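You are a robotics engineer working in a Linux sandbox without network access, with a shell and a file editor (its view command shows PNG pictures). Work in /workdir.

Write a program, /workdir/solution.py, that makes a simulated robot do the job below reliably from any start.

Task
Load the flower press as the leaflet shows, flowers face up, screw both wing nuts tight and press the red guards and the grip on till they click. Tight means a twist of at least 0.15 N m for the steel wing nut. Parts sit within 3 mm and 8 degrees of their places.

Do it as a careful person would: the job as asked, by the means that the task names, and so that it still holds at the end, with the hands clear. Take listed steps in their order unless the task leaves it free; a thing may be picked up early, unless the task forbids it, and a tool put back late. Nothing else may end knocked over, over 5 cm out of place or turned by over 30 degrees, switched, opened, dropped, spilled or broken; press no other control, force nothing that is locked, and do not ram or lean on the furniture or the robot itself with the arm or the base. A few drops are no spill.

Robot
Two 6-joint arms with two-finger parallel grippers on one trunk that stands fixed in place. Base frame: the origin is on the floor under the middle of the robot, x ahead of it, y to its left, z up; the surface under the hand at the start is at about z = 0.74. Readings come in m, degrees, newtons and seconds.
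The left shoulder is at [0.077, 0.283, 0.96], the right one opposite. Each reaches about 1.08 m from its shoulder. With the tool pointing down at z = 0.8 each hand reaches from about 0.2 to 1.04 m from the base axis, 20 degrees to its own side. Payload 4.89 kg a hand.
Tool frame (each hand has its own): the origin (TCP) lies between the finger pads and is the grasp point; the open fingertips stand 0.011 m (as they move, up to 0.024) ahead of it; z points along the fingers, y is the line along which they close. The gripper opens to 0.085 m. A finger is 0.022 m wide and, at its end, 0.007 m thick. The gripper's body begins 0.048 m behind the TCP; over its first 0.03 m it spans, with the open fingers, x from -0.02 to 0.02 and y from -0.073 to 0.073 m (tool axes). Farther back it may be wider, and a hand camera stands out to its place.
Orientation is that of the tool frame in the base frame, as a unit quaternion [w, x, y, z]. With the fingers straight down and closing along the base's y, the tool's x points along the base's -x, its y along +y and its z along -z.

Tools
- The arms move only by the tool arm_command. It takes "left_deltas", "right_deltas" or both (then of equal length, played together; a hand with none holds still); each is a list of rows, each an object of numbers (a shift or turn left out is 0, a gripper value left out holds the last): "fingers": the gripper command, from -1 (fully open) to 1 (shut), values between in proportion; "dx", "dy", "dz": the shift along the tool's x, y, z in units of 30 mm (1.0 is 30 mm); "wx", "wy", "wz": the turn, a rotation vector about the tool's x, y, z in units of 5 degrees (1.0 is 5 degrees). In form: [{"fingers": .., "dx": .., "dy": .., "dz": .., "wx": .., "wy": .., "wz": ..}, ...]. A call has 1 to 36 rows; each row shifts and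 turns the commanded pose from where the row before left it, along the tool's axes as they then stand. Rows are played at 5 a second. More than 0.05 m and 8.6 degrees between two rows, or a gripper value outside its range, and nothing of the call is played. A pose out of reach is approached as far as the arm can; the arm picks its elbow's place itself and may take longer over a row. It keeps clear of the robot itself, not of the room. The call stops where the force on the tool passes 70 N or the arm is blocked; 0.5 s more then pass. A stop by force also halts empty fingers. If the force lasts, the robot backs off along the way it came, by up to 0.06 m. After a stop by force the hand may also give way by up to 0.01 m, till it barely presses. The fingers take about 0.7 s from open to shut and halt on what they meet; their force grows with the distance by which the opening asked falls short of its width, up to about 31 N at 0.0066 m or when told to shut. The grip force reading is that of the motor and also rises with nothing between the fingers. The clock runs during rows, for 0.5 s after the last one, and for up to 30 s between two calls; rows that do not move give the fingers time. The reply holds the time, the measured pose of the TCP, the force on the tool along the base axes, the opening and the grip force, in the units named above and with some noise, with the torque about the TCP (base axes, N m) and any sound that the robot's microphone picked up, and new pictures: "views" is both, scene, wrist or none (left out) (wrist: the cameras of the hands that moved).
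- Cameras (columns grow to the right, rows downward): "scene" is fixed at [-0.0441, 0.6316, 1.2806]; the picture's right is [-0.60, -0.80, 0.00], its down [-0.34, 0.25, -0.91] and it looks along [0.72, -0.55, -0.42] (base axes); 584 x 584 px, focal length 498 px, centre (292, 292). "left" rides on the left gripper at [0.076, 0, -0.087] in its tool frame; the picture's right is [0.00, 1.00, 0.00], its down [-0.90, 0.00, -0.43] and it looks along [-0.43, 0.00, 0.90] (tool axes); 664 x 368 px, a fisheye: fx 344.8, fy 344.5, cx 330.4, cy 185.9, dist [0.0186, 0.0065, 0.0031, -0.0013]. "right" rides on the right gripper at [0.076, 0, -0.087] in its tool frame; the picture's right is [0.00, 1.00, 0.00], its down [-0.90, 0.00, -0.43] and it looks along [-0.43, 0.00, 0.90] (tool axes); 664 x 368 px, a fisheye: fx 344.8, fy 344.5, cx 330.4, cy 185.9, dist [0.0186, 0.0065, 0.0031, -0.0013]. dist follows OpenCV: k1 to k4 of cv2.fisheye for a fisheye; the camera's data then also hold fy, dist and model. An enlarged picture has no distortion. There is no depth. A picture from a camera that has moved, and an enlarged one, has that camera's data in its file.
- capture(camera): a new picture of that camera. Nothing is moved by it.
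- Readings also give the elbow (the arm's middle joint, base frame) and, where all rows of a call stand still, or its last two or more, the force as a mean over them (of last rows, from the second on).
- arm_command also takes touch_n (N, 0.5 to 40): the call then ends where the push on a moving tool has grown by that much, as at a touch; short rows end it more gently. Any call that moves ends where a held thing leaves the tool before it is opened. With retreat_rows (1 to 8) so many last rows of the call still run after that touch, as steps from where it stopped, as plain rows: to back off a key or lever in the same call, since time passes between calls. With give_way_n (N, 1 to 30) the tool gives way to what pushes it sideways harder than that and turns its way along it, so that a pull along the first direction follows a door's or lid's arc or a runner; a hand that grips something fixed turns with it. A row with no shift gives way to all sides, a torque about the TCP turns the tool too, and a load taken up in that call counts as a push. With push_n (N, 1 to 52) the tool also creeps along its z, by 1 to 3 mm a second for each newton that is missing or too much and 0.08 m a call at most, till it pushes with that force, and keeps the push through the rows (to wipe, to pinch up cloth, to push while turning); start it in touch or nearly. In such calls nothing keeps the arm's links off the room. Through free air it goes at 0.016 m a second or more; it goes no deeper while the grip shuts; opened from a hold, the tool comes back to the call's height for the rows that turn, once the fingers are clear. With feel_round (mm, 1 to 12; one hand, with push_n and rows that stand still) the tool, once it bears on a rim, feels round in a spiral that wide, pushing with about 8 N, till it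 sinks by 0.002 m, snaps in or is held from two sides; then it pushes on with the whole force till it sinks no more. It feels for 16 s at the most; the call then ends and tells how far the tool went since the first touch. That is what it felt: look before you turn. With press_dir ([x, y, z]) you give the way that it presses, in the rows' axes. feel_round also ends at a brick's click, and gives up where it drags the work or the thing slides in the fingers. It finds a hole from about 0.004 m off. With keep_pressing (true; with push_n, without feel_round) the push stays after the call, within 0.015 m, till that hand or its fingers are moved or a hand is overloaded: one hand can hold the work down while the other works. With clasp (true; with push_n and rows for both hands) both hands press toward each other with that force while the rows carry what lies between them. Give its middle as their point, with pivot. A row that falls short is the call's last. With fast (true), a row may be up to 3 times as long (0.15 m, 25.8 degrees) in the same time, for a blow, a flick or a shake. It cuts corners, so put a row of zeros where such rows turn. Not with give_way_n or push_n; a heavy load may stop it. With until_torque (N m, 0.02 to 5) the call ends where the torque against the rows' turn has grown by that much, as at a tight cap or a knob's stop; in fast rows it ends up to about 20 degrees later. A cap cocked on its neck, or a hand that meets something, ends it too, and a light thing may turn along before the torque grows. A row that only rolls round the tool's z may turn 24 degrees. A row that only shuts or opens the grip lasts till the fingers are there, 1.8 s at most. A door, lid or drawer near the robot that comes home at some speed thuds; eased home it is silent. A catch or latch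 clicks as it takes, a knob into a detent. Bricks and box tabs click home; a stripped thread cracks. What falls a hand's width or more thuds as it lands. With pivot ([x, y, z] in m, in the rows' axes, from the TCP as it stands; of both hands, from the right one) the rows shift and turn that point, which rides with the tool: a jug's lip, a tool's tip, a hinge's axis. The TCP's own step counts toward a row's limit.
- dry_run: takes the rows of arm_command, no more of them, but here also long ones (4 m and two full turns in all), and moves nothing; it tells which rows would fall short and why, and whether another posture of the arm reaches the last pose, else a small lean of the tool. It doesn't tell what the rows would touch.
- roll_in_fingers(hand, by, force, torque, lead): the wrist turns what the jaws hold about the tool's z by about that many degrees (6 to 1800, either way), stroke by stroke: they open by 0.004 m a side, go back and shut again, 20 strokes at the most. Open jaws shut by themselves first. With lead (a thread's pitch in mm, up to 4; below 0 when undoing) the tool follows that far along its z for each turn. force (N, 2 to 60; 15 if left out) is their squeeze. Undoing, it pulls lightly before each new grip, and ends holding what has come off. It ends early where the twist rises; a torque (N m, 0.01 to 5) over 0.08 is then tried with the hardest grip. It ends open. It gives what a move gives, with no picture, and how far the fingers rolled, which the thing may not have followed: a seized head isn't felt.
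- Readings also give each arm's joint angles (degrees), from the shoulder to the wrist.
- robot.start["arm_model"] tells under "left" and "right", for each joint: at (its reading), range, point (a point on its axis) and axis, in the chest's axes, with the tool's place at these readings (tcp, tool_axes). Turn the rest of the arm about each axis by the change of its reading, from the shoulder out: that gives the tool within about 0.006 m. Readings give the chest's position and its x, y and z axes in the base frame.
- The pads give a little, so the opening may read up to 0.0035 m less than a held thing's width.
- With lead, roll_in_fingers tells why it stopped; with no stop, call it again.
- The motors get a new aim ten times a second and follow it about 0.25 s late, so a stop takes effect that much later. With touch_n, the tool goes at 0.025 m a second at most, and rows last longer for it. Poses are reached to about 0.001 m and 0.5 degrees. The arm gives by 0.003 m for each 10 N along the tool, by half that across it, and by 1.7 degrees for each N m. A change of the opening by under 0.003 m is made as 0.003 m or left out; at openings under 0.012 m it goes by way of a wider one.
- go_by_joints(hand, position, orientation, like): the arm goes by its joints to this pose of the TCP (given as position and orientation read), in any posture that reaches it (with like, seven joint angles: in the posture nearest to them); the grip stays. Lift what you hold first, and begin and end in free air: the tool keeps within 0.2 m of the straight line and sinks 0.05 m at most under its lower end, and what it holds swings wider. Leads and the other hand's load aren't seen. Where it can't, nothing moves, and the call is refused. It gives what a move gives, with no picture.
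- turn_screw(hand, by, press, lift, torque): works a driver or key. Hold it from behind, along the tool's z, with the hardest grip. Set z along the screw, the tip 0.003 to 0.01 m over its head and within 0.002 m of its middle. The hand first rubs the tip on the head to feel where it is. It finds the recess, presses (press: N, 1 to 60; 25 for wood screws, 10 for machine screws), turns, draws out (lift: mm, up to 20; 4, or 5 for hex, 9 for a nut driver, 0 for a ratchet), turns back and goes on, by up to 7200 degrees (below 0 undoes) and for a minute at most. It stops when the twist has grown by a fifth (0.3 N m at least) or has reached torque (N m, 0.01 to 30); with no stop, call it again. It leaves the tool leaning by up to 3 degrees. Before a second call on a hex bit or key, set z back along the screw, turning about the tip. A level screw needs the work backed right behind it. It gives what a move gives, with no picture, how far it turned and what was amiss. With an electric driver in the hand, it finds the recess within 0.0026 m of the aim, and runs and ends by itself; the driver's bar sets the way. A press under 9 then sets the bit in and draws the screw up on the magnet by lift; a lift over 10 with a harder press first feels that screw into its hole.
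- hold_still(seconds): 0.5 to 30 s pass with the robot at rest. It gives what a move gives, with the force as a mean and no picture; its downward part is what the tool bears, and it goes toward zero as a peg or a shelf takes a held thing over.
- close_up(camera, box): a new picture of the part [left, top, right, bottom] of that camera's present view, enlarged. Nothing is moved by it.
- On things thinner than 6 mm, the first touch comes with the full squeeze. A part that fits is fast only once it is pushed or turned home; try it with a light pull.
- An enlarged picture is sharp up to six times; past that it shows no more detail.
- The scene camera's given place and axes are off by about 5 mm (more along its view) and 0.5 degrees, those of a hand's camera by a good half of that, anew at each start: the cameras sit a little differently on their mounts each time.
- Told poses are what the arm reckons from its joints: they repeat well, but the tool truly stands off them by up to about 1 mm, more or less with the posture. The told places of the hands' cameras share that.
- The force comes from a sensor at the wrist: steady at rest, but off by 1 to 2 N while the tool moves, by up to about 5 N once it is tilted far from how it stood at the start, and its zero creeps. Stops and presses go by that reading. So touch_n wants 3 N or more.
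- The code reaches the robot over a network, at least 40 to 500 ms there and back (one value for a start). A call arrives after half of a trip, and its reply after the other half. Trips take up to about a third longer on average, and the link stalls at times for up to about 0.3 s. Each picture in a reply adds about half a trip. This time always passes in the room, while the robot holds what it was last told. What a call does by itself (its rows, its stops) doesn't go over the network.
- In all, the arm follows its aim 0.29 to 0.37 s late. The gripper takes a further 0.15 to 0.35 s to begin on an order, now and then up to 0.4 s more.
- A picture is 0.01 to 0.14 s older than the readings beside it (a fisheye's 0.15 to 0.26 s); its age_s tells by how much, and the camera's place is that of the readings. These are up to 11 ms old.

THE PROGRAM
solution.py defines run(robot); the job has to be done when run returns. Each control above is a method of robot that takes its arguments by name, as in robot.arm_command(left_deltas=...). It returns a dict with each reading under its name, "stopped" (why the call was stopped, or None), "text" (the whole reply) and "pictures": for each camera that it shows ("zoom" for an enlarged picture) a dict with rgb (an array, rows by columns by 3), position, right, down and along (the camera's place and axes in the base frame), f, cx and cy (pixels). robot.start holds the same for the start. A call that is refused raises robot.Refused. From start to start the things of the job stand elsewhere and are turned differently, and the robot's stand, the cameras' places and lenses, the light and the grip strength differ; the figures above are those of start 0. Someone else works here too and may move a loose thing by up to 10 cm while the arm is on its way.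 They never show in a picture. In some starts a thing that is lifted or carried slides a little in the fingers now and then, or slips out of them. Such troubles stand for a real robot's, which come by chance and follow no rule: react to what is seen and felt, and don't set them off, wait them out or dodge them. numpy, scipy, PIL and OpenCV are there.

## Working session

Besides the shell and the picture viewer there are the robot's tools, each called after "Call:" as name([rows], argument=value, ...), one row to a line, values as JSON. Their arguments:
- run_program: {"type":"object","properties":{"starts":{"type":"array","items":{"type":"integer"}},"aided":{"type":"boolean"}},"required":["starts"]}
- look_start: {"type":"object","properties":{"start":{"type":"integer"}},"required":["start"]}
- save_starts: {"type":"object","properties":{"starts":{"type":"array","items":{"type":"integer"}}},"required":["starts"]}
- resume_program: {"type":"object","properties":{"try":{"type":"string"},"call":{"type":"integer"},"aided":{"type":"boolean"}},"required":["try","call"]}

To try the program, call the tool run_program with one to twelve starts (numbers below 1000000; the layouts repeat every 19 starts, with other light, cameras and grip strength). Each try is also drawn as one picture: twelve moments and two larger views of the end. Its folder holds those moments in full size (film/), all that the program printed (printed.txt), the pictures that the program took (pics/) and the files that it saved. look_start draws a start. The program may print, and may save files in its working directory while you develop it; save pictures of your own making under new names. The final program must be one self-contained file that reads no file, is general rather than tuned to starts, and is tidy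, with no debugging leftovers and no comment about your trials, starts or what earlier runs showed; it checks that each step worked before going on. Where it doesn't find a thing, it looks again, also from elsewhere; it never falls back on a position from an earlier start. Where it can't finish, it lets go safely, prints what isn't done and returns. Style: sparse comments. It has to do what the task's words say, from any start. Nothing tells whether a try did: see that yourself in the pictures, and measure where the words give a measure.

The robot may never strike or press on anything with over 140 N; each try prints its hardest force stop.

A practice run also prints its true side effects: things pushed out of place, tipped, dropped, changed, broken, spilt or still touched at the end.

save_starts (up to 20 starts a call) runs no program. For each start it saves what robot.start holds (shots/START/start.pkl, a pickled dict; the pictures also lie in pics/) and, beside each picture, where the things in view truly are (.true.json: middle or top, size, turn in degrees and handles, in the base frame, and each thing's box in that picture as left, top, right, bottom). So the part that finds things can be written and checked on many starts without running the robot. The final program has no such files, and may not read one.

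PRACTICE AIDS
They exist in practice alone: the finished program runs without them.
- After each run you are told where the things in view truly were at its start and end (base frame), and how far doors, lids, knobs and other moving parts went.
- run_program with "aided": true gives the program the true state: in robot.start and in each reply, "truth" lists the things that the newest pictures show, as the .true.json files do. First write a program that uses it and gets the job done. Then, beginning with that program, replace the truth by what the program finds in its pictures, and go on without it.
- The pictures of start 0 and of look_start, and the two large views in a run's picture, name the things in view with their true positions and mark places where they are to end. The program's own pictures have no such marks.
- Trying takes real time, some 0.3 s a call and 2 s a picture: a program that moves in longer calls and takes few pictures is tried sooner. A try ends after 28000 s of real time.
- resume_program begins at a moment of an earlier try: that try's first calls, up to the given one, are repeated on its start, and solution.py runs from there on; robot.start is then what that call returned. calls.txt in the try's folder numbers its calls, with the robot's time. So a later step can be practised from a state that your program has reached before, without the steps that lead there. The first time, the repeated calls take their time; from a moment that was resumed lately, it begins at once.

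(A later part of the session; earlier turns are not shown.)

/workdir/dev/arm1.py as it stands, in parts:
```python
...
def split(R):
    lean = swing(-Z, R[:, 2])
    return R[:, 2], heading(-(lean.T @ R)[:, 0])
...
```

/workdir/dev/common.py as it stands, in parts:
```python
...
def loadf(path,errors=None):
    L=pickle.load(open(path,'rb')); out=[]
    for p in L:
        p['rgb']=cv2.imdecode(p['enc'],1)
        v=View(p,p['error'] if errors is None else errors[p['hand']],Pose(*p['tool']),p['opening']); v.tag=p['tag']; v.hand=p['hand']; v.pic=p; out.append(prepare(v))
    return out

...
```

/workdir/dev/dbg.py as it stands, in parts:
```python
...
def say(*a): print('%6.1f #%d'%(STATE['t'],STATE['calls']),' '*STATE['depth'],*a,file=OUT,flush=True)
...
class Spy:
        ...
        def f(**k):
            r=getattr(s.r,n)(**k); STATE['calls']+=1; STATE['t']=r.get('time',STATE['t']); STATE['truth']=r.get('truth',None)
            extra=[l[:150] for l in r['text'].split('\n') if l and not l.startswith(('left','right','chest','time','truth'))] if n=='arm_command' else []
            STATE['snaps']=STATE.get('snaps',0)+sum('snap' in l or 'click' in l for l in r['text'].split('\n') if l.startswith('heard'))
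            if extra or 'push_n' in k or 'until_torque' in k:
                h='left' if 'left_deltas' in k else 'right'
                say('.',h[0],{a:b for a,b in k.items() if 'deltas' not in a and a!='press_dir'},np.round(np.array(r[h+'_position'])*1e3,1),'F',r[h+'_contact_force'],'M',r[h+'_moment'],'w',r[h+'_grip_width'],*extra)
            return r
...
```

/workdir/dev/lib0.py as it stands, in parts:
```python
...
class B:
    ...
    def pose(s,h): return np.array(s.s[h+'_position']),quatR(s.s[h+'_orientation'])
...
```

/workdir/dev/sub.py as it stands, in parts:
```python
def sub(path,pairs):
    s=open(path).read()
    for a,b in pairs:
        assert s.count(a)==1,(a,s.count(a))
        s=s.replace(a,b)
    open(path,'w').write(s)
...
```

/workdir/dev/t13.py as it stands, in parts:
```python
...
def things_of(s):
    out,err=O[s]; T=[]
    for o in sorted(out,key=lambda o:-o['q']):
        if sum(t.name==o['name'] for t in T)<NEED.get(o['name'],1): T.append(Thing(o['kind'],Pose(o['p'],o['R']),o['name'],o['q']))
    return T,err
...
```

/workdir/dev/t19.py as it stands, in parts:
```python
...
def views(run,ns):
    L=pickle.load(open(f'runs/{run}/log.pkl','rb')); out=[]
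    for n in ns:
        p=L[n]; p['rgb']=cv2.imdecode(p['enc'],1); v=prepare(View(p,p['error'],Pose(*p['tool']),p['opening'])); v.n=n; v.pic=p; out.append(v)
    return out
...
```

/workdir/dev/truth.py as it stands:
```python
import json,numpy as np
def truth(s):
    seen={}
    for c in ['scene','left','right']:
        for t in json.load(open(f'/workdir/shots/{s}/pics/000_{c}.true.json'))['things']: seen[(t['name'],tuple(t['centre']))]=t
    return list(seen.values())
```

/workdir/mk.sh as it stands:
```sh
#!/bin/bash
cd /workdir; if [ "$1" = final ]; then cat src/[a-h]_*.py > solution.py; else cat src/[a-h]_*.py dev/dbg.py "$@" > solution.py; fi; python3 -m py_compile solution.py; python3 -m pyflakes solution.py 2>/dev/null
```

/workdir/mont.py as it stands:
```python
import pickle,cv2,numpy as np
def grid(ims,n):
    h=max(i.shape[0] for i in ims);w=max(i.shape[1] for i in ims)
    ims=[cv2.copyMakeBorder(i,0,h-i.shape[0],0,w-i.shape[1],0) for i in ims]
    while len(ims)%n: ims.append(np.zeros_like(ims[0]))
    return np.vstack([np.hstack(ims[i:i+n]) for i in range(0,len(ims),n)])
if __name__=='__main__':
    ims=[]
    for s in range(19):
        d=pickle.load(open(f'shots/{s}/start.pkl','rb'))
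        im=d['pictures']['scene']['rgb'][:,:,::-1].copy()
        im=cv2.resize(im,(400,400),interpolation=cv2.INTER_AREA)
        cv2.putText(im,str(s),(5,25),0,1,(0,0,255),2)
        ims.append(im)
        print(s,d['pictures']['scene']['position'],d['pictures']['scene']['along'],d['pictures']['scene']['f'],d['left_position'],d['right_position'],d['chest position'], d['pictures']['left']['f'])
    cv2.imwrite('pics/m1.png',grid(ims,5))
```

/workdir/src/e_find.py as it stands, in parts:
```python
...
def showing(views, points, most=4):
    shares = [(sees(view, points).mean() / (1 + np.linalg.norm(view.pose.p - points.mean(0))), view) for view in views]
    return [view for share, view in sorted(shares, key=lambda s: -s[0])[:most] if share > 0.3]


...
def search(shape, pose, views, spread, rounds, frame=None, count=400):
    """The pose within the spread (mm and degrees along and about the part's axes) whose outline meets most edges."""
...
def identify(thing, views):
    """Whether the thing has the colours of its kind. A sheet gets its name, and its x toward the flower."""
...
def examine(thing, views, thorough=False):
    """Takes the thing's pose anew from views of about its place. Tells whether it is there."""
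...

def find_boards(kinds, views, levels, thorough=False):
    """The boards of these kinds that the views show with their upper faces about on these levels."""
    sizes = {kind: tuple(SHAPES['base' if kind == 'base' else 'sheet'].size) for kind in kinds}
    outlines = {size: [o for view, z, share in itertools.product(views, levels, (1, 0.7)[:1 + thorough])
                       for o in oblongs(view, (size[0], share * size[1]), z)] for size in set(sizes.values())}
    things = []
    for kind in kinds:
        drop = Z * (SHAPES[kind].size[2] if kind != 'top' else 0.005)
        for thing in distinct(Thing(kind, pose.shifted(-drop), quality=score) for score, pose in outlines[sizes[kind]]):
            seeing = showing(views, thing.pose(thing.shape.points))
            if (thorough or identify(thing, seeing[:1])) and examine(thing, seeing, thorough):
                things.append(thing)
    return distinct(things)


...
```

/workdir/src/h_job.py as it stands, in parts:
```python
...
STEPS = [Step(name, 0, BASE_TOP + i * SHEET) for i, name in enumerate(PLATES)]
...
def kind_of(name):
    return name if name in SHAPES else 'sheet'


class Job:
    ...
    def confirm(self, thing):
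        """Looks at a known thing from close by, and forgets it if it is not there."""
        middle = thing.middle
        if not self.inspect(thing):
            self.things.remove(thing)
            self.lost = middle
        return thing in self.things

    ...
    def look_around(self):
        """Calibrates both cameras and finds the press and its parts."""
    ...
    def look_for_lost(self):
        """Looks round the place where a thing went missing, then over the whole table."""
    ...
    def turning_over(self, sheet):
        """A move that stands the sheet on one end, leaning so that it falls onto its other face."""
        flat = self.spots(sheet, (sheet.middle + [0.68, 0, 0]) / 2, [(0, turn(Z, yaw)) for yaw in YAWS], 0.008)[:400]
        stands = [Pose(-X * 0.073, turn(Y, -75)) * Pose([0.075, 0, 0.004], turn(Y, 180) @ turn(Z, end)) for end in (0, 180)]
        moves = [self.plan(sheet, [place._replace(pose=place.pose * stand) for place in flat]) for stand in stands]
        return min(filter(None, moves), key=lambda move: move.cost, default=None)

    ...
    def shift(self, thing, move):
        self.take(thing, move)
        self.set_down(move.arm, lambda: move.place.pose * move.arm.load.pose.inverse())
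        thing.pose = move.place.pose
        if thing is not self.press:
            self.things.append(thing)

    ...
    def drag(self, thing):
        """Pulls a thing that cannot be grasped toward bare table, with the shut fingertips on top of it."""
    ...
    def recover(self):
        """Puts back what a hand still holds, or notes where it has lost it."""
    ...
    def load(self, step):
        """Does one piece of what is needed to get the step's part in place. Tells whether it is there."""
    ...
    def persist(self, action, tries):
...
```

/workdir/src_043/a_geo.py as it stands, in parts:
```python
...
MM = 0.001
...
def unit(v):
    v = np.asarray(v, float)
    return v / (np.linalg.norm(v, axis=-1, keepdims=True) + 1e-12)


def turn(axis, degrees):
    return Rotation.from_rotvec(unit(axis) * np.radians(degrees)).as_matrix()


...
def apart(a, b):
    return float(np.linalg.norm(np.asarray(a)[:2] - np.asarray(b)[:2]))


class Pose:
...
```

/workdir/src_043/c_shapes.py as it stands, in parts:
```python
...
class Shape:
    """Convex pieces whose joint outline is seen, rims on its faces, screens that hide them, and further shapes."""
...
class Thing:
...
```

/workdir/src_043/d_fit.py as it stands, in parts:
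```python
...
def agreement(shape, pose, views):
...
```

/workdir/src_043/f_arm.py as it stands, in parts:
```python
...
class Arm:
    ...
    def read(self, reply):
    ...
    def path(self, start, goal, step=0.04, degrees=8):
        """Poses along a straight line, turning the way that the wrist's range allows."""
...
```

```bash
cd /workdir; sed -n 341,660p src/h_job.py; cat dev/dbg.py dev/inject.py dev/t19.py dev/t21.py
```

```text
        return handy(self.arms, press, reserve) and all(any(teams(self.arms, press, x, space, reserve)) for x in (-STUD_X, STUD_X))

    def in_the_way(self, press):
        """The small things that would lie close to the press."""
        return [thing for thing in self.things if thing.kind not in BOARDS and
                (np.abs(press.pose.inverse()(thing.middle)) < press.shape.size / 2 + 0.033)[:2].all()]

    def nearer_press(self):
        """A move that brings the press within easy reach, once small things are out of its way."""
        press, yaw, job = self.press, heading(self.press.pose.R[:, 0]), copy.copy(self)
        job.things = self.boards()
        places = job.spots(press, press.pose.p, [(abs(d) / 40, turn(Z, yaw + d)) for d in range(-90, 91, 15)], 0.005, 0.01)
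        places = (place._replace(cost=place.cost + len(self.in_the_way(press.at(place.pose))))
                  for place in places if handy(self.arms, press.at(place.pose), 0.008))
        places = sorted(itertools.islice(places, 400), key=lambda place: place.cost)
        return job.onward(press, places, lambda moved: self.workable(moved, 0.008), 12)

    # ------------------------------------------------------------ handling

    def take(self, thing, move):
        arm, hold, grasp = move.arm, HOLDS[thing.kind], move.grasp
        self.travel(arm, thing.pose * grasp.held.inverse() * STANDOFF, (hold.width + SPARE) * MM)
        view = arm.look(thing.middle, thing.shape.size.max() + 0.06)
        pose, quality = fit(thing.shape, thing.pose, [view], (2, 2, 0.5, 1, 1, 2), frame=LEVEL)
        tool = pose * grasp.held.inverse()
        self.failed.append(tool)
        if quality < 0.4 or apart(pose(thing.shape.middle), thing.middle) > 0.004:
            raise Trouble(f'the {thing.name} is not where it was')
        if not arm.feel(tool):
            low = height_of(tool, gripper_boxes(arm.opening)) < 2
            further = 0.003 if low else arm.pose.p[2] - tool.p[2]
            if further > 0.7 * MM:
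                arm.feel(arm.aim.shifted(-Z * further))
        if grasp.depth - (arm.pose.inverse() * tool).p[2] / MM < hold.least:
            arm.move(tool * STANDOFF)
            raise Trouble(f'something is in the way of the fingers at the {thing.name}')
        if abs(arm.grip(0) / MM - hold.width + 0.5) > 3.5:
            arm.grip((hold.width + SPARE) * MM)
            raise Trouble(f'the fingers did not close on the {thing.name}')
        self.failed.pop()
        held = arm.pose.inverse() * pose
        arm.load = thing.at(Pose(-Y * held(thing.shape.middle)[1]) * held)
        self.taken = thing, arm.aim
        self.forget_clicks()
        if thing in self.things:
            self.things.remove(thing)

    def forget_clicks(self):
        for arm in self.arms:
            arm.clicked = False

    def release(self, arm):
        thing = arm.carried
        arm.grip((HOLDS[thing.kind].width + SPARE) * MM)
        return thing

    def set_down(self, arm, goal):
        """Lowers the held thing onto the table at the pose that goal() gives for the hand."""
        self.travel(arm, goal().shifted(Z * 0.03))
        self.see_load(arm)
        if arm.feel(goal().shifted(-Z * 0.002)):
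            arm.move(arm.aim.shifted(Z * 0.5 * MM))
        if arm.pose.p[2] - goal().p[2] > 0.012:
            raise Trouble('something lies on the place that was to be free')
        return self.release(arm)

    def shift(self, thing, move):
        self.take(thing, move)
        self.set_down(move.arm, lambda: move.place.pose * move.arm.load.pose.inverse())
        thing.pose = move.place.pose
        if thing is not self.press:
            self.things.append(thing)

    def clear_round(self, thing):
        """Sets aside one of the things that lie next to this one. Tells whether there was one."""
        points = thing.cloud()[::3]
        gap = lambda other: 0 if other in self.in_the_way(thing) else cdist(points, other.cloud()).min()
        for other in sorted((other for other in self.things if other is not thing and gap(other) < 0.06), key=gap):
            rests = [(0, turn(Z, yaw) @ (other.pose.R if other.kind in HOME else LEVEL)) for yaw in YAWS]
            keep_off = np.vstack([points, self.press.cloud()[::3]])
            places = (place for place in self.spots(other, other.middle, rests, 0.008)
                      if cdist(place.pose(other.shape.points[::5]), keep_off).min() > 0.06)
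            places = list(itertools.islice(places, 400))
            if self.plan(other, places):
                if self.confirm(other) and (move := self.plan(other, places)):
                    self.shift(other, move)
                return True
        return False

    def drag(self, thing):
        """Pulls a thing that cannot be grasped toward bare table, with the shut fingertips on top of it."""
        middle, half = thing.middle, self.press.shape.size / 2
        local = self.press.pose.inverse()(middle)
        outward = self.press.pose.R @ unit((local - np.clip(local, -half, half)) * [1, 1, 0])
        flat = turn(Z, heading(thing.pose.R[:, 0])) if thing.kind in BOARDS else thing.pose.R
        ways = [(place.pose(thing.shape.middle) - middle) * [1, 1, 0] for place in self.spots(thing, middle, [(0, flat)], 0.014)]
        way = next((way for way in ways if np.linalg.norm(way) > 0.02 and unit(way) @ outward > -0.05), outward * 0.04)
        steps, space, options = int(min(0.07, np.linalg.norm(way)) / 0.005), self.space(thing), []
        for arm, yaw, tilt, out in itertools.product(self.arms, range(0, 360, 15), (0, 20, 35), (0, 4, 8, 12, 16)):
            R = downward(heading(self.press.pose.R[:, 0]) + yaw, tilt)
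            tool = Pose(middle + outward * out * MM - R @ [-0.011 * (tilt > 0), 0, finger_reach(0)], R)
            options.append((arm.strain(tool) + tilt / 30 + out / 10, arm, tool))
        for cost, arm, tool in sorted(options, key=lambda option: option[0]):
            if cost < np.inf and all(space.room(arm, tool.shifted(unit(way) * 0.005 * k), 0) >= 1 for k in (0, steps / 2, steps)):
                break
        else:
            raise Trouble(f'there is no way to move the {thing.name}')
        self.travel(arm, tool.shifted(Z * (thing.cloud()[:, 2].max() - middle[2] + 0.012)), 0.0)
        self.things.remove(thing)
        self.lost = middle + unit(way) * 0.005 * steps
        arm.feel(tool.shifted(Z * (TABLE - middle[2])))
        for _ in range(steps):
            if arm.push(4, arm.path(arm.aim, arm.aim.shifted(unit(way) * 0.005), 0.002)) or np.hypot(*arm.force[:2]) > 9:
                break

    def put_on(self, step, move):
        """Threads the held part onto its studs, or into its hole, and lets it go there."""
        arm, kind = move.arm, move.arm.load.kind
        seat, entry = self.press.pose.inverse() * move.place.pose, STACK_TOP if kind == 'grip' else STUD_TOP
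        goal = lambda z: self.press.pose * seat.shifted(Z * (z - step.z) * MM) * arm.load.pose.inverse()
        height = lambda: self.press.pose.inverse()(arm.carried.pose.p)[2] / MM
        self.offered = seat
        for _ in range(3):
            aside = self.press.pose.R[:, 1] * 0.07 * (kind in BOARDS)
            standoff = min((goal(entry + 22).shifted(s * aside) for s in (-1, 1)), key=lambda pose: apart(pose.p, arm.shoulder))
            self.travel(arm, arm.drawn_in(standoff))
            if not self.fit_press([self.see_load(arm)]):
                raise Trouble('the press is not where it was')
            arm.move(arm.drawn_in(goal(entry + 8 + 14 * (kind in BOARDS))))
            self.see_load(arm, arm.load.shape.size.max() + 0.04)
            if arm.strain(goal(step.z), -0.008) == np.inf or angle(goal(0).R[:, 2], -Z) > move.place.lean + 10:
                raise Trouble(f'the {step.name} has slid too far in the fingers')
            arm.settle(goal(entry + 3))
            if arm.feel(goal(entry - 9)) and kind not in BOARDS and height() > entry - 3:
                arm.push(6)
                if height() > entry - 3:
                    arm.push(8, feel_round=3)
            if height() < entry - 3:
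                break
        else:
            raise Trouble(f'the {step.name} does not go on')
        if kind == 'nut':
            arm.feel(goal(step.z - 4), 3)
            arm.push(4, arm.turning(180, goal(0)(arm.load.pose.p), 7.5))
        elif kind not in HOME:
            drop = release_height(arm, move.place._replace(pose=self.press.pose * seat), arm.load.pose,
                                  HOLDS[kind].width, self.space())
            if arm.feel(goal(step.z + (move.drop + 5 if drop is None else drop) + 0.5), 6, 0.006):
                arm.move(arm.aim.shifted(Z * MM))
        self.release(arm)

    def recover(self):
        """Puts back what a hand still holds, or notes where it has lost it."""
        for arm in self.arms:
            if not arm.load:
                continue
            (thing, tool), width = self.taken, HOLDS[arm.load.kind].width * MM
            if arm.opening > width - 0.006:
                try:
                    self.travel(arm, tool.shifted(Z * 0.03))
                    arm.feel(tool)
                    thing.pose, self.offered = self.release(arm).pose, None
                    self.things += [thing] * (thing is not self.press)
                    continue
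                except Trouble:
                    pass
            self.lost = None if thing is self.press else arm.carried.middle
            arm.grip(width + SPARE * MM)

    # ------------------------------------------------------------ the steps

    def bring_press_near(self):
        for _ in range(5):
            if self.workable(self.press):
                return
            self.see_press()
            move = self.nearer_press()
            there = self.press.at(move.place.pose) if move else self.press
            if move and not self.in_the_way(there) and (move := self.plan(self.press, [move.place])):
                self.shift(self.press, move)
                self.see_press()
            elif not self.clear_round(there):
                raise Trouble('there is no way to bring the press within reach')

    def load(self, step):
        """Does one piece of what is needed to get the step's part in place. Tells whether it is there."""
        if self.offered:
            seat, self.offered = self.offered, None
            part = self.see_part(step, seat, 3)
            if part:
                self.note(part)
                self.lost = self.taken = None
                return True
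            self.lost = self.press.pose(seat.p) if self.lost is None else self.lost
        self.bring_press_near()
        thing, seats = self.fetch(step), self.seats(step)
        face_down = thing.name == 'blank'
        if not face_down and (move := self.plan(thing, seats)):
            self.take(thing, move)
            self.put_on(step, move)
        elif move := face_down and self.turning_over(thing) or self.detour(thing, seats):
            self.shift(thing, move)
        elif not (self.hemmed_in(thing) and self.clear_round(thing)):
            self.drag(thing)
        return False

    def stroke(self, arm, axis):
        """Half a turn of the nut between the loosely shut fingers. Tells whether it has become tight."""
        zero, end = arm.moment[2], arm.posture(arm.aim)[1] + 180
        arm.grip(FORK)
        twist = 0
        for _ in range(4):
            left = wrap(end - arm.posture(arm.aim)[1] - 90) + 90
            stopped = arm.follow(arm.turning(max(left, 5), axis, 5.2), until_torque=max(0.1, 0.25 - max(0, twist)))
            twist = arm.moment[2] - zero
            if twist > TIGHT or not stopped:
                arm.grip(FORK_OPEN)
                return twist > TIGHT
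            if arm.opening > FORK + 0.004 or 'left the tool' in arm.reply['stopped']:
                break
        raise Trouble('the fingers slip on the nut')

    def tighten(self, step, attempt):
        nut = self.see_part(step, self.parts[-1].pose, 4) if attempt else self.parts[-1]
        options = list(teams(self.arms, self.press, step.x, self.space(self.press)))
        if not nut or not options:
            self.bring_press_near()
            raise Trouble('the nut cannot be worked on')
        worker, helper, stop = options[attempt % len(options)]
        wings = heading((self.press.pose * nut.pose).R[:, 0])
        forks = [over_press(self.press, step.x, HOME['nut'] + 4.4 + finger_reach(FORK) / MM, downward(wings + d))
                 for d in range(0, 360, 10) if abs(wrap(d, 180)) <= 20]
        fork = min(forks, key=lambda pose: abs(worker.posture(pose)[1] + 90))
        self.travel(helper, stop * STANDOFF, 0.0)
        helper.feel(stop)
        try:
            self.travel(worker, worker.drawn_in(fork.shifted(Z * 0.04)), FORK_OPEN, beside=True)
            before = self.press.pose([step.x * MM, 0, 0])
            if not self.fit_press([worker.look()]):
                raise Trouble('the press is not where it was')
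            fork = fork.shifted(self.press.pose([step.x * MM, 0, 0]) - before)
            if worker.feel(fork.shifted(Z * MM)):
                raise Trouble('the fingers do not come down beside the nut')
            worker.settle(fork)
            for _ in range(15):
                tight = self.stroke(worker, fork.p)
                if tight:
                    break
                worker.move(fork)
        finally:
            worker.grip(FORK_OPEN)
            helper.move(stop * STANDOFF)
            self.rest(worker)
        nut = self.see_part(step, Pose([*nut.pose.p[:2], HOME['nut'] * MM]), 2)
        if nut:
            self.note(nut)
        return bool(nut) and tight

    def press_home(self, step, attempt):
        part = self.see_part(step, self.parts[-1].pose, 3) if attempt else self.parts[-1]
        if not part:
            raise Trouble(f'the {step.name} is not seen on the press')
        space, top = self.space(), (part.pose.p[2] + part.shape.size[2] + finger_reach(0)) / MM
        poses = [(arm, over_press(self.press, step.x, top, downward(yaw))) for arm in self.arms for yaw in range(-90, 91, 15)]
        arm, tool = min(poses, key=lambda p: p[0].strain(p[1]) + 5 * (space.room(p[0], p[1].shifted(Z * 0.006), 0) < 3))
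        clicked = lambda: any(arm.clicked for arm in self.arms)
        self.travel(arm, arm.drawn_in(tool.shifted(Z * 0.025)), 0.0)
        if not arm.feel(tool.shifted(-Z * 0.005)):
            raise Trouble(f'the fingers missed the {step.name}')
        for newtons in (12, 22, 32, 42, 52, 52):
            if newtons <= 22 or not clicked():
                arm.push(newtons)
        arm.move(tool.shifted(Z * 0.012))
        part = self.see_part(step, Pose([*part.pose.p[:2], HOME[step.name] * MM]), 2)
        if part:
            self.note(part)
        return bool(part) and clicked()

    def persist(self, action, tries):
        for attempt in range(tries):
            try:
                if action(attempt):
                    return
            except Trouble as trouble:
                print(f'Trying again: {trouble}.')
                self.recover()
        raise GiveUp('it failed too often')

    def do(self):
        self.persist(lambda _: self.look_around() or True, 2)
        for step in STEPS:
            self.persist(lambda _: self.load(step), 12)
            if step.name in HOME:
                finish = self.tighten if step.name == 'nut' else self.press_home
                self.persist(lambda attempt: finish(step, attempt), 6)
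            self.todo.remove(step)

    def withdraw(self):
        self.recover()
        for arm in self.arms:
            self.rest(arm)


def run(robot):
    job = Job(robot)
    try:
        job.do()
    except (GiveUp, robot.Refused) as reason:
        print(f'Stopped: {reason}. Not done: {", ".join(step.name for step in job.todo)}.')
    try:
        job.withdraw()
    except (Trouble, robot.Refused) as reason:
        print(f'The hands could not go to rest: {reason}.')


import pickle,time,sys,traceback,inspect as _inspect
LOG=[]; OUT=open('log.txt','w'); STATE=dict(t=0,calls=0,depth=0); FITS=[]
np.set_printoptions(precision=2,suppress=True,linewidth=250)
def say(*a): print('%6.1f #%d'%(STATE['t'],STATE['calls']),' '*STATE['depth'],*a,file=OUT,flush=True)
def ps(p): return '(%.1f %.1f %.1f y%.1f t%.1f)'%(*(p.p*1000),heading(p.R[:,0]),angle(p.R[:,2],Z))
def tp(p): return '(%.1f %.1f %.1f y%.0f t%.1f)'%(*(p.p*1000),lean_and_yaw(p.R)[1],angle(p.R[:,2],-Z))
def brief(x):
    if isinstance(x,Thing): return '%s%s q%.2f'%(x.name,ps(x.pose),x.quality)
    if isinstance(x,Pose): return ps(x)
    if isinstance(x,Arm): return x.name
    if isinstance(x,Move): return 'Move[%s c%.1f d%.1f drop%d to%s]'%(x.arm.name,x.cost,x.grasp.depth,x.drop,ps(x.place.pose))
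    if isinstance(x,Step): return '%s@%d,%.0f'%x
    if isinstance(x,View): return 'v%d'%x.n
    if isinstance(x,(list,tuple)): return '['+','.join(map(brief,x))+']' if len(x)<9 else '[%d]'%len(x)
    if isinstance(x,float): return '%.3f'%x
    return '' if callable(x) else str(x)
class Spy:
    def __init__(s,r): s.r=r; s.start=r.start; s.Refused=r.Refused
    def __getattr__(s,n):
        def f(**k):
            r=getattr(s.r,n)(**k); STATE['calls']+=1; STATE['t']=r.get('time',STATE['t']); STATE['truth']=r.get('truth',None)
            extra=[l[:150] for l in r['text'].split('\n') if l and not l.startswith(('left','right','chest','time','truth'))] if n=='arm_command' else []
            STATE['snaps']=STATE.get('snaps',0)+sum('snap' in l or 'click' in l for l in r['text'].split('\n') if l.startswith('heard'))
            if extra or 'push_n' in k or 'until_torque' in k:
                h='left' if 'left_deltas' in k else 'right'
                say('.',h[0],{a:b for a,b in k.items() if 'deltas' not in a and a!='press_dir'},np.round(np.array(r[h+'_position'])*1e3,1),'F',r[h+'_contact_force'],'M',r[h+'_moment'],'w',r[h+'_grip_width'],*extra)
            return r
        return f
_look=Arm.look
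def _dlook(self,*a,**k):
    v=_look(self,*a,**k); v.n=len(LOG)
    LOG.append(dict(position=v.told.p,right=v.told.R[:,0],down=v.told.R[:,1],along=v.told.R[:,2],f=v.f,cx=v.centre[0],cy=v.centre[1],
        enc=cv2.imencode('.jpg',v.rgb,[1,94,cv2.IMWRITE_JPEG_SAMPLING_FACTOR,cv2.IMWRITE_JPEG_SAMPLING_FACTOR_444])[1],tag=sys._getframe(1).f_code.co_name,hand=self.name,tool=(v.tool.p,v.tool.R),opening=v.opening,error=self.camera_error.copy(),time=self.reply['time'],truth=STATE.get('truth')))
    return v
Arm.look=_dlook
def _mark(name):
    f=globals()[name]
    def g(shape,start,views,*a,**k):
        r=f(shape,start,views,*a,**k); who=sys._getframe(1).f_code.co_name
        if who not in('best_of','<listcomp>','calibrate') and sys._getframe(2).f_code.co_name not in('find_boards','find_small'):
            p0=start if name=='fit' else start[0][0]; m=shape.middle
            say('~',who,name,brief(views),'q%.2f'%r[1],'d',(r[0](m)-p0(m))*1e3,'rot',np.degrees(Rotation.from_matrix(r[0].R@p0.R.T).as_rotvec()).round(1))
            for v in views: FITS.append((v.n,who,r[1],r[0](outline(shape,r[0],v)[0])))
        return r
    globals()[name]=g
_mark('fit'); _mark('best_of')
def _wrap(cls,name,enter=True):
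    f=getattr(cls,name)
    def g(self,*a,**k):
        if enter: say('>',name,*map(brief,a))
        STATE['depth']+=1
        try: r=f(self,*a,**k)
        except Exception as e:
            STATE['depth']-=1; say('!',name,repr(e)); raise
        STATE['depth']-=1
        if name=='take': say('= took',brief(a[1].arm.load),'tool',tp(a[1].arm.pose),'w',a[1].arm.opening)
        elif name=='release': say('= release',brief(r),'rel',ps(STATE['job'].press.pose.inverse()*r.pose),'tool',tp(a[0].pose))
        elif name=='calibrate': say('= cal',a[0].camera_error)
        elif name in('look_around','search'): say('= things',*['\n      '+brief(t) for t in self.known()] if name=='look_around' else '','missing',dict(self.missing()))
        elif name=='see_press': say('= press',ps(self.press.pose))
        elif name=='inspect': say('= inspect',r,brief(a[0]))
        elif r is not None or not enter: say('=',name,brief(r))
        return r
    setattr(cls,name,g)
for n in('look_around','search','look_for_lost','calibrate','clear_round','drag','take','set_down','put_on','recover','load','tighten','press_home','withdraw'): _wrap(Job,n)
for n in('inspect','see_part','see_press','release','detour','nearer_press','turning_over','hemmed_in'): _wrap(Job,n,False)
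_init=Job.__init__
def _dinit(self,robot): _init(self,robot); STATE['job']=self
Job.__init__=_dinit
_run=run
def run(robot):
    t0=time.time()
    try: _run(Spy(robot))
    except Exception: traceback.print_exc(); say(traceback.format_exc())
    finally:
        pickle.dump(LOG,open('log.pkl','wb')); pickle.dump(FITS,open('fits.pkl','wb'))
        print('END t=%.0f calls=%d pics=%d real=%.0f mem=%d left=%d snaps=%d'%(STATE['t'],STATE['calls'],len(LOG),time.time()-t0,__import__('resource').getrusage(0).ru_maxrss//1024,len(STATE['job'].todo),STATE.get('snaps',0)))


# stress test: lets go of carried things on the way
_get=Spy.__getattr__; _rng=np.random.default_rng(int(time.time()*1e3)%2**31); DROPS=Counter()
def _inject(s,n):
    f=_get(s,n)
    if n!='arm_command': return f
    def g(**k):
        job=STATE.get('job'); key=next(iter(k)); arm=job.arms[key.startswith('right')]; rows=k[key]
        step=len(job.todo)
        if arm.load and arm.load.kind!='base' and len(k)==1 and len(rows)>=4 and not any('fingers' in r for r in rows) and DROPS[step]<1 and _rng.random()<(.42 if len(rows)>6 else .15):
            DROPS[step]+=1; i=int(len(rows)*_rng.uniform(.45,1))-1
            rows=[dict(r) for r in rows[:i+3]]+[{}]*2; rows[i]['fingers']=1-2*(arm.opening+.012)/.085
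            r=f(**{key:rows}); r=f(**{key:[{'fingers':1}]}); r['stopped']='the held thing left the tool'; say('DROP',arm.load.name,np.round(np.array(r[arm.name+'_position'])*1e3))
            return r
        return f(**k)
    return g
Spy.__getattr__=_inject
exec(open('/workdir/dev/common.py').read())
cv2.setNumThreads(1); np.set_printoptions(precision=2,suppress=True,linewidth=200)
def views(run,ns):
    L=pickle.load(open(f'runs/{run}/log.pkl','rb')); out=[]
    for n in ns:
        p=L[n]; p['rgb']=cv2.imdecode(p['enc'],1); v=prepare(View(p,p['error'],Pose(*p['tool']),p['opening'])); v.n=n; v.pic=p; out.append(v)
    return out
if __name__=='__main__':
  V=views('043_start9',range(92,96)); P=np.array([.757,.090,.758]); print(V[0].rgb.shape)
  for v in V:
    print(v.n,'ray',unit(v.pose.p-P))
    for size in((.15,.045),(.15,.033),(.15,.022)):
      for z in(.754,):
        t0=time.time(); print('  ',size,z,[(round(float(s),2),((p.p-P)*1e3).round(),round(heading(p.R[:,0]))) for s,p in oblongs(v,size,z) if apart(p.p,P)<.04],'%.1fs'%(time.time()-t0))
exec(open('/workdir/dev/t19.py').read().split("if __name__")[0])
V=views('043_start9',range(92,96)); t0=time.time()
T=find_boards({'sheet'},V,[.754,.776,.8,.835],True)
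true=Thing('sheet',Pose([.7588,.0904,.7564],turn(Z,99.5)@turn(X,-44))); true.pose,true.quality=best_of(true.shape,[(true.pose,(2,2,2,3,2,2))],V); T.insert(0,true)
for t in T: print(t.name,ps(t.pose),round(t.quality,2),'holes',[round(agreement(Shape(t.shape.rims),t.pose,[v]),2) for v in V],'all',[round(agreement(t.shape,t.pose,[v]),2) for v in V],'cos',np.array([unit(v.pose.p-t.middle)@t.pose.R[:,2] for v in V]))
ims=[]
for v in V:
    im=v.rgb.copy()
    for t,c in zip(T[:2],[(0,255,0),(255,0,255)]): draw(v,t.shape,t.pose,im,c)
    ims.append(crop(v,im,true.middle,.1,350))
save('v',ims,4)
```

```bash
cd /workdir; cat dev/common.py; ls data | head -40; ls runs | tail -20; cat dev/t14.py; cat dev/sub.py; free -m; nproc
```

```text
import sys,pickle,glob,time
sys.path.insert(0,'/workdir')
from mont import grid
for f in sorted(glob.glob('/workdir/src/[a-h]_*.py')): exec(compile(open(f).read(),f,'exec'))
def load(run,errors=None):
    L=pickle.load(open(f'/workdir/runs/{run}/log.pkl','rb'))
    err=errors or {'left':np.zeros(6),'right':np.zeros(6)}
    out=[]
    for p in L:
        if 'rgb' not in p: p['rgb']=cv2.imdecode(p['enc'],1)
        v=View(p,p['error'] if 'error' in p and errors is None else err[p['hand']],Pose(*p['tool']),p['opening']); v.tag=p['tag']; v.hand=p['hand']; v.pic=p; out.append(v)
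    return out,err
def save(name,ims,n=1,w=None):
    if w: ims=[cv2.resize(i,None,fx=w/i.shape[1],fy=w/i.shape[1],interpolation=cv2.INTER_AREA) for i in ims]
    cv2.imwrite(f'/workdir/pics/{name}.png',grid([np.ascontiguousarray(i[:,:,::-1]) for i in ims],n))
def draw(v,shape,pose,im=None,col=(255,0,255)):
    im=v.rgb.copy() if im is None else im
    pts,n=outline(shape,pose,v)
    for u in v.project(pose(pts)): cv2.circle(im,(int(u[0]*16),int(u[1]*16)),12,col,-1,cv2.LINE_AA,4)
    return im
def crop(v,im,P,half=0.1,out=400):
    u=v.project(np.array(P)); h=int(half*v.f/((P-v.pose.p)@v.pose.R[:,2]))
    return cv2.resize(cv2.getRectSubPix(im,(2*h,2*h),(float(u[0]),float(u[1]))),(out,out),interpolation=cv2.INTER_CUBIC)
def ps(p): return '%s yaw %.2f z %s'%((p.p*1000).round(2),heading(p.R[:,0]),p.R[:,2].round(3))
def loadf(path,errors=None):
    L=pickle.load(open(path,'rb')); out=[]
    for p in L:
        p['rgb']=cv2.imdecode(p['enc'],1)
        v=View(p,p['error'] if errors is None else errors[p['hand']],Pose(*p['tool']),p['opening']); v.tag=p['tag']; v.hand=p['hand']; v.pic=p; out.append(prepare(v))
    return out

sys.path.insert(0,'/workdir/dev')
from truth import truth
0.pkl
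1.pkl
10.pkl
11.pkl
12.pkl
13.pkl
14.pkl
15.pkl
16.pkl
17.pkl
18.pkl
2.pkl
3.pkl
4.pkl
5.pkl
6.pkl
7.pkl
8.pkl
9.pkl
all.pkl
plates.pkl
small.pkl
tints.pkl
038_start35
038_start36
038_start37
039_start11
039_start14
040_start14
041_start14
042_start14
043_start0
043_start10
043_start13
043_start17
043_start2
043_start3
043_start4
043_start5
043_start6
043_start7
043_start8
043_start9
exec(open('/workdir/dev/t13.py').read().split("if __name__")[0])
import multiprocessing as mp
class Fake:
    start={'pictures':{'left':{},'right':{}}}
    for n,y in (('left',.5),('right',-.5)): start.update({n+'_orientation':[0,0,1,0],n+'_position':[.5,y,1.],n+'_contact_force':[0]*3,n+'_moment':[0]*3,n+'_grip_width':.085})
def desc(m,t):
    tool=t.pose*m.grasp.held.inverse(); T=m.place.pose*m.grasp.held.inverse()
    return '%s%.1f/%.0f>%.0f%s'%(m.arm.name[0],m.cost,angle(tool.R[:,2],-Z),angle(T.R[:,2],-Z),'d%d'%m.drop if m.drop>8 else '')
def job(s):
    T,err=things_of(s); V=[v for v in loadf(f'data/{s}.pkl',err) if v.tag=='survey']
    j=Job(Fake); j.press=[t for t in T if t.kind=='base'][0]; j.things=[t for t in T if t.kind!='base']; j.ground.update(V,T,True); del V
    j.press.pose=Pose([*j.press.pose.p[:2],.74],turn(Z,heading(j.press.pose.R[:,0])))
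    for t in j.things:
        tr=min(truth(s),key=lambda r:apart(r['centre'],t.middle))
        if t.kind in ('nut','guard','grip'):
            a=t.pose.R[:,2]; R=swing(a,Z if t.kind=='guard' else without(a,Z))@t.pose.R
            if t.kind=='nut': R=swing(R[:,0],without(R[:,0],Z))@R
            t.pose=Pose([*t.middle[:2],.74+{'nut':.0072,'guard':.008,'grip':.014}[t.kind]],R)*Pose(-t.shape.middle)
        else:
            if tr['tilt']<1: t.pose=Pose(t.pose.p,swing(t.pose.R[:,2],Z)@t.pose.R)
            t.pose=t.pose.shifted(Z*max(tr['centre'][2]-t.middle[2],.74-t.cloud()[:,2].min()))
    o=[]; t0=time.time(); j.inspect=lambda t:True; j.see_press=lambda:None
    def shift(t,m):
        o.append('[%s %s %.0fmm %.0fdeg]'%(t.name[:3],desc(m,t),apart(t.pose.p,m.place.pose.p)*1e3,wrap(heading(t.pose.R[:,0])-heading(m.place.pose.R[:,0]))) if t.kind in BOARDS else '[%s]'%desc(m,t)); t.pose=m.place.pose
    j.shift=shift
    try:
      for step in STEPS:
        for k in range(5):
            j.bring_press_near()
            named=[t for t in j.things if t.name==step.name]
            if not named: o.append(step.name[:3]+'-none'); break
            t=j.choose(named,step); j.taken=(t,None); seats=j.seats(step); m=j.plan(t,seats)
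            if m:
                if m.cost>1.2 or m.drop>8: o.append(step.name[:3]+':'+desc(m,t))
                j.things.remove(t); p=t.at(j.press.pose.inverse()*m.place.pose); p.step=step
                if step.name in HOME: p.pose.p[2]=HOME[step.name]*MM
                j.note(p); break
            m=j.detour(t,seats)
            if m: shift(t,m)
            else: j.clear_round(t)
        else: o.append('FAIL '+step.name)
    except Trouble as e:
        o.append('TROUBLE %s'%e)
        if 'base' in str(e):
            t=j.press; o+=['\n   handy',handy(j.arms,t),[len(list(teams(j.arms,t,x,j.space(t)))) for x in (-61,61)]]
            yaw=heading(t.pose.R[:,0]); P=j.spots(t,t.pose.p,[(abs(d)/40,turn(Z,yaw+d)) for d in range(-90,91,15)],.005,.01); o+=['spots',len(P),'handy',sum(handy(j.arms,t.at(p.pose),.008) for p in P)]
        else: o+=['\n   spots',len(j.spots(t,(t.middle+[.62,0,0])/2,[(0,np.eye(3))],.012))]
        w=HOLDS[t.kind].width; sp=j.space(); D={}
        for g in grasps(t):
            tool=t.pose*g.held.inverse()
            for a in j.arms:
                if a.strain(tool)<np.inf:
                    b=gripper_boxes((w+10)*MM); k=(a.name[0],round(angle(tool.R[:,2],-Z)),int(np.sign(tool.R[2,0])))
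                    r=(round(sp.room(a,tool,(w+10)*MM),1),round(sp.gap(tool,b[3:]),1),round(min(sp.gap(tool,b[:3]),height_of(tool,b[:3]))),round((a.joints(tool)[:,2].min()-.8)*1e3)); D[k]=max(D.get(k,(-99,)),r)
        o+=[ps(t.pose),[(k.name,(k.middle*1e3).round()) for k in j.known() if k is not t and cdist(k.cloud(),t.cloud()).min()<.02],'\n   ',' '.join('%s%d%+d:%g,%g,%g,%g'%(*k,*v) for k,v in sorted(D.items(),key=lambda kv:-kv[1][0])[:8])]
    print(s,'%.0fs'%(time.time()-t0),*(o if len(sys.argv)==1 else o[max(0,[i for i,x in enumerate(o+['TROUBLE']) if 'TROUBLE' in str(x)][0]-3):]),flush=True)
if __name__=='__main__': mp.Pool(2).map(job,list(map(int,sys.argv[1:])) or range(19),1)
def sub(path,pairs):
    s=open(path).read()
    for a,b in pairs:
        assert s.count(a)==1,(a,s.count(a))
        s=s.replace(a,b)
    open(path,'w').write(s)
def between(path,a,b,new):
    s=open(path).read(); i=s.index(a); j=s.index(b,i+1)
    open(path,'w').write(s[:i]+new+s[j:])
               total        used        free      shared  buff/cache   available
Mem:            3984         331        3524          13         355        3652
Swap:              0           0           0
2
```

```bash
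cd /workdir; cat dev/t13.py; cat > dev/t22.py <<'E'
exec(open('/workdir/dev/t13.py').read().split("if __name__")[0])
import multiprocessing as mp
cv2.setNumThreads(1)
def holes(t,views):
    vs=[v for v in views if unit(v.pose.p-t.middle)@t.pose.R[:,2]>0.4]
    return agreement(Shape(t.shape.rims),t.pose,vs)
def job(s):
    T,err=things_of(s); V=[v for v in loadf(f'data/{s}.pkl',err) if v.tag=='survey']
    o=[]
    for t in T:
        if t.kind in('sheet','top'):
            vs=showing(V,t.pose(t.shape.points)); o.append('%s %.2f'%(t.name[:3],holes(t,vs)))
    print(s,*o,flush=True)
if __name__=='__main__': mp.Pool(2).map(job,range(19),1)
E
OMP_NUM_THREADS=1 python3 dev/t22.py
```

```text
exec(open('/workdir/dev/common.py').read())
cv2.setNumThreads(1); np.set_printoptions(precision=2,suppress=True,linewidth=200)
O=pickle.load(open('data/all.pkl','rb'))
NEED={'divider':5,'washer':2,'nut':2,'guard':2,'blank':0}
def things_of(s):
    out,err=O[s]; T=[]
    for o in sorted(out,key=lambda o:-o['q']):
        if sum(t.name==o['name'] for t in T)<NEED.get(o['name'],1): T.append(Thing(o['kind'],Pose(o['p'],o['R']),o['name'],o['q']))
    return T,err
if __name__=='__main__':
  ims=[]
  for s in map(int,sys.argv[1:]):
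    T,err=things_of(s); V=[v for v in loadf(f'data/{s}.pkl',err) if v.tag=='survey']
    g=Ground(); t0=time.time(); g.update(V,T); print(s,time.time()-t0,len(g.walls))
    acc=np.zeros(g.grid.shape,float); n=np.zeros(g.grid.shape[:2])+1e-6
    for v in V:
        m=sees(v,g.grid); acc+=from_above(v,v.rgb,g.grid)*m[...,None]; n+=m
    im=(acc/n[...,None]).astype(np.uint8); im2=im.copy()
    im2[g.rough]=(255,0,255); im2[~g.inside]//=2
    for w in g.walls:
        c=g.cells(w).astype(int); im2[c[1],c[0]]=(0,min(255,int((w[2]-.74)*1000)),255)
    ims+=[i.transpose(1,0,2)[::-1,::-1][60:350] for i in (im,im2)]
  save('ground',ims,4)
1 pur 0.71 pin 0.65 yel 0.71 blu 0.68 div 0.95 div 1.00 top 0.94 div 0.65 div 0.95 div 0.68
0 top 0.98 pur 0.85 yel 0.91 div 1.00 pin 0.80 blu 0.87 div 0.91 div 0.95 div 0.44 div 0.99
2 pur 0.95 yel 0.93 blu 0.95 pin 0.84 top 0.87 div 1.00 div 1.00 div 0.79 div 0.76 div 0.78
3 pur 0.89 yel 0.92 top 0.90 blu 0.88 div 1.00 pin 0.83 div 0.87 div 0.97 div 1.00 div 1.00
4 blu 0.81 pin 0.96 pur 0.81 top 0.91 yel 0.78 div 1.00 div 0.77 div 0.77 div 0.60 div 0.87
5 pin 0.91 top 0.98 pur 1.00 yel 0.76 blu 1.00 div 0.95 div 0.93 div 0.98 div 0.82 div 0.83
6 pur 0.96 yel 0.86 blu 0.81 pin 0.75 div 0.98 top 0.92 div 1.00 div 0.99 div 0.52 div 0.95
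7 yel 0.98 pur 1.00 blu 0.97 pin 0.86 div 0.73 top 0.70 div 0.83 div 0.59 div 0.50 div 0.69
9 pur 0.77 blu 0.93 top 1.00 yel 0.89 pin 0.66 div 0.64 div 0.83 div 0.91 div 0.68 div 0.61
8 pin 0.87 top 1.00 div 1.00 yel 0.86 pur 0.65 div 0.96 blu 0.91 div 1.00 div 0.96 div 0.96
10 yel 0.82 blu 0.88 pur 0.76 pin 0.79 div 0.96 div 1.00 top 0.86 div 0.74 div 0.82 div 0.40
11 blu 0.94 pin 0.87 pur 0.96 yel 0.85 div 0.85 div 0.86 div 0.98 div 0.69 top 0.75 div 0.59
12 pin 0.90 blu 0.89 pur 0.82 yel 0.76 div 1.00 top 0.95 div 0.96 div 0.88 div 0.98 div 0.75
13 pur 0.96 pin 0.85 blu 0.99 yel 0.85 div 0.99 div 0.88 top 0.85 div 0.93 div 0.99 div 0.94
14 pur 0.97 pin 0.90 top 0.92 blu 0.91 div 0.99 div 0.69 yel 0.83 div 0.98 div 0.51 div 0.78
15 pur 0.98 pin 0.78 blu 1.00 div 1.00 yel 0.90 top 0.88 div 0.98 div 0.88 div 1.00 div 1.00
16 pur 1.00 pin 0.81 blu 0.97 top 0.88 div 1.00 div 1.00 div 1.00 yel 0.68 div 1.00 div 1.00
17 blu 0.93 pin 0.68 pur 0.75 top 1.00 div 0.99 yel 0.75 div 0.88 div 0.98 div 0.70 div 0.59
18 pur 0.97 yel 1.00 top 0.89 pin 0.83 blu 0.84 div 0.90 div 0.93 div 0.99 div 0.58 div 1.00
```

```bash
cd /workdir; grep -n "inspect\|~ examine" runs/043_start8/log.txt | head -12; cat > dev/t23.py <<'E'
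exec(open('/workdir/dev/t19.py').read().split("if __name__")[0])
import re,multiprocessing as mp
def holes(t,views):
    vs=[v for v in views if unit(v.pose.p-t.middle)@t.pose.R[:,2]>0.4]
    return agreement(Shape(t.shape.rims),t.pose,vs)
def job(run):
    lines=open(f'runs/{run}/log.txt').read().split('\n'); o=[]
    for a,b in zip(lines,lines[1:]):
        m=re.search(r'= inspect (\w+) (\w+)\(([-\d.]+) ([-\d.]+) ([-\d.]+) y([-\d.]+) t([-\d.]+)',b)
        if m and kind_of(m[2]) in('sheet','top'):
            V=views(run,map(int,re.findall(r'v(\d+)',a))); t=Thing(kind_of(m[2]),Pose(np.array(list(map(float,m.groups()[2:5])))*MM,turn(Z,float(m[6]))))
            r=examine(t,V,True); o.append('%s:%d q%.2f h%.2f'%(t.name[:3],r,t.quality,holes(t,V)))
    print(run,*o,sep=' | ',flush=True)
if __name__=='__main__': mp.Pool(2).map(job,['043_start%d'%s for s in(6,8,13,9,0)],1)
E
OMP_NUM_THREADS=1 python3 dev/t23.py
```

```text
28: 158.2 #67    ~ examine best_of [v30,v31] q0.80 d [-0.13 -0.03 -1.32] rot [-1.6  0.  -0.1]
29: 158.2 #67   = inspect True divider(742.6 123.4 749.0 y2.0 t0.3) q0.80
46: 216.0 #90    ~ examine best_of [v37,v38] q0.89 d [ 0.09 -0.08  0.02] rot [ 0.9  0.  -0. ]
47: 216.0 #90   = inspect True pink(756.4 -356.5 750.8 y-4.0 t0.2) q0.89
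65: 279.1 #115    ~ examine best_of [v44,v45] q0.83 d [-0.07 -0.28 -0.59] rot [3.1 0.4 0. ]
66: 279.1 #115   = inspect True divider(717.4 217.8 749.4 y4.4 t0.2) q0.83
83: 336.3 #139    ~ examine best_of [v51,v52] q0.80 d [-0.09 -0.06 -0.1 ] rot [-0.2 -0.2  0. ]
84: 336.3 #139   = inspect True yellow(731.8 -209.9 751.7 y1.4 t4.9) q0.80
87: 351.8 #143     ~ examine best_of [v53,v54] q0.84 d [ 0.32 -0.02 -0.28] rot [1.4 0.1 0. ]
88: 351.8 #143    = inspect True top(718.8 -158.0 750.4 y177.5 t0.8) q0.84
89: 362.9 #147     ~ examine best_of [v55,v56] q0.92 d [0.1  0.08 0.01] rot [-0.1  0.1  0. ]
90: 362.9 #147    = inspect True blue(731.9 -276.7 750.8 y0.2 t0.1) q0.92
043_start6 | div:1 q0.87 h1.00 | pin:1 q0.88 h1.00 | div:1 q0.81 h1.00 | yel:1 q0.87 h0.94 | div:1 q0.83 h1.00 | blu:1 q0.91 h1.00 | div:1 q0.84 h0.96 | pur:1 q0.90 h1.00 | she:0 q0.34 h0.12 | pur:1 q0.88 h0.94 | pur:1 q0.88 h0.96 | div:1 q0.81 h0.87 | top:1 q0.88 h0.77
043_start8 | div:1 q0.81 h0.95 | pin:1 q0.89 h1.00 | div:1 q0.82 h1.00 | yel:1 q0.82 h0.91 | top:1 q0.84 h0.72 | blu:1 q0.92 h1.00 | yel:1 q0.82 h0.90 | top:1 q0.84 h0.70 | yel:1 q0.87 h0.98 | div:1 q0.83 h1.00 | blu:1 q0.92 h1.00 | div:1 q0.84 h1.00 | pur:1 q0.89 h1.00 | div:1 q0.84 h1.00 | top:1 q0.82 h0.65
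043_start13 | div:1 q0.79 h0.86 | pin:1 q0.83 h0.89 | div:1 q0.83 h1.00 | yel:1 q0.86 h0.93 | div:1 q0.82 h1.00 | blu:1 q0.91 h0.99 | div:1 q0.79 h0.99 | pur:1 q0.84 h0.93 | div:1 q0.81 h1.00 | div:1 q0.80 h1.00 | div:1 q0.81 h1.00 | top:1 q0.79 h0.32
043_start9 | div:1 q0.79 h0.94 | pin:1 q0.87 h0.95 | div:1 q0.81 h0.96 | yel:1 q0.84 h0.95 | div:1 q0.86 h1.00 | blu:1 q0.90 h0.92 | div:1 q0.84 h1.00 | div:1 q0.80 h0.94 | div:1 q0.82 h0.97 | div:1 q0.79 h0.86 | pur:1 q0.91 h0.99 | div:1 q0.75 h0.86 | div:1 q0.75 h0.64 | div:1 q0.77 h0.59 | top:1 q0.82 h0.79 | div:1 q0.78 h0.70 | div:1 q0.80 h0.70 | div:1 q0.79 h0.66 | div:1 q0.74 h0.51 | she:0 q0.71 h0.00 | div:1 q0.80 h0.68 | div:1 q0.80 h0.65 | div:1 q0.80 h0.65 | div:1 q0.78 h0.66 | div:1 q0.80 h0.64 | div:1 q0.79 h0.63 | div:1 q0.81 h0.71 | div:1 q0.78 h0.55 | div:1 q0.80 h0.77
043_start0 | div:1 q0.79 h0.96 | div:1 q0.75 h1.00 | div:1 q0.74 h0.38 | she:0 q0.38 h0.26 | div:1 q0.82 h1.00 | div:1 q0.76 h1.00 | div:1 q0.72 h0.41 | div:1 q0.78 h0.38 | div:1 q0.82 h1.00 | div:1 q0.76 h1.00 | she:0 q0.33 h0.18 | div:1 q0.70 h0.45 | div:1 q0.72 h0.41 | div:1 q0.81 h1.00 | div:1 q0.75 h1.00 | div:1 q0.69 h0.42 | div:1 q0.77 h1.00 | div:1 q0.67 h0.34 | div:1 q0.70 h0.35 | div:1 q0.67 h0.47 | div:1 q0.77 h1.00 | she:0 q0.50 h0.19 | div:1 q0.68 h0.28
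```

```bash
cd /workdir; python3 - <<'E'
import sys; sys.path.insert(0,'dev')
from sub import *
sub('src/e_find.py',[("""            if (thorough or identify(thing, seeing[:1])) and examine(thing, seeing, thorough):
                things.append(thing)
""","""            if (thorough or identify(thing, seeing[:1])) and examine(thing, seeing, thorough):
                things += [thing] * (not thorough or holes_show(thing, seeing))
"""),
("""def find_boards(kinds,""","""def holes_show(board, views):
    face_on = [view for view in views if unit(view.pose.p - board.middle) @ board.pose.R[:, 2] > 0.4]
    return agreement(Shape(board.shape.rims), board.pose, face_on) > 0.35


def find_boards(kinds,""")])
E
OMP_NUM_THREADS=1 python3 dev/t21.py & OMP_NUM_THREADS=1 timeout 560 python3 dev/t14.py 0 1 2 3 4 5; wait
```

```text
1 19s [r1.6/35>43] [r1.5/35>43] gri:r1.6/35>55
0 22s [l4.1/35>43] [l1.8/35>43] gri:l1.6/35>55
2 20s [r2.4/35>43] nut:l1.7/10>2 gri:r1.9/37>55
3 22s nut:l1.3/0>0 [r1.9/35>43] gri:r1.7/37>55
5 22s [r2.6/35>43] [r2.5/35>43] gri:l1.9/37>55
4 29s [r1.9/35>43] [r1.6/35>43] gri:l1.9/35>55
sheet [761.02  90.72 760.81] yaw 99.96 z [-0.76 -0.14  0.64] 0.51 holes [0.2, 0.04, 0.23, 0.73] all [0.57, 0.54, 0.19, 0.64] cos [0.88 0.82 0.49 0.98]
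divider [764.65  91.31 760.32] yaw 99.58 z [-0.89 -0.15  0.43] 0.84 holes [1.0, 1.0, 1.0, 1.0] all [0.94, 0.92, 0.99, 0.69] cos [0.76 0.68 0.29 0.99]
blue [795.75  97.95 777.62] yaw 99.62 z [0.11 0.02 0.99] 0.79 holes [0.3, 0.38, 0.65, 0.47] all [0.82, 0.82, 0.84, 0.85] cos [0.75 0.78 0.93 0.32]
```

```bash
cd /workdir; rm dev/inject.py
cat > dev/stage.py <<'E'


def _staged(self):
    self.persist(lambda _: self.look_around() or True, 2)
    near=lambda name: min((t for t in self.things if t.name==name),key=lambda t:apart(t.middle,(.68,0)))
    def attempt(f):
        try: f()
        except Trouble as e: say('STAGE trouble',e); self.recover()
    def flip():
        t=near('pink'); self.confirm(t); m=self.turning_over(t)
        if m: self.shift(t,m)
    def pull(name):
        t=near(name); self.confirm(t); self.drag(t); self.look_for_lost()
    attempt(flip)
    attempt(lambda:pull('divider'))
    attempt(lambda:pull('washer'))
    for step in STEPS[:2]:
        self.persist(lambda _: self.load(step), 12); self.todo.remove(step)
Job.do=_staged
E
./mk.sh dev/stage.py
```

```text
(no output)
```

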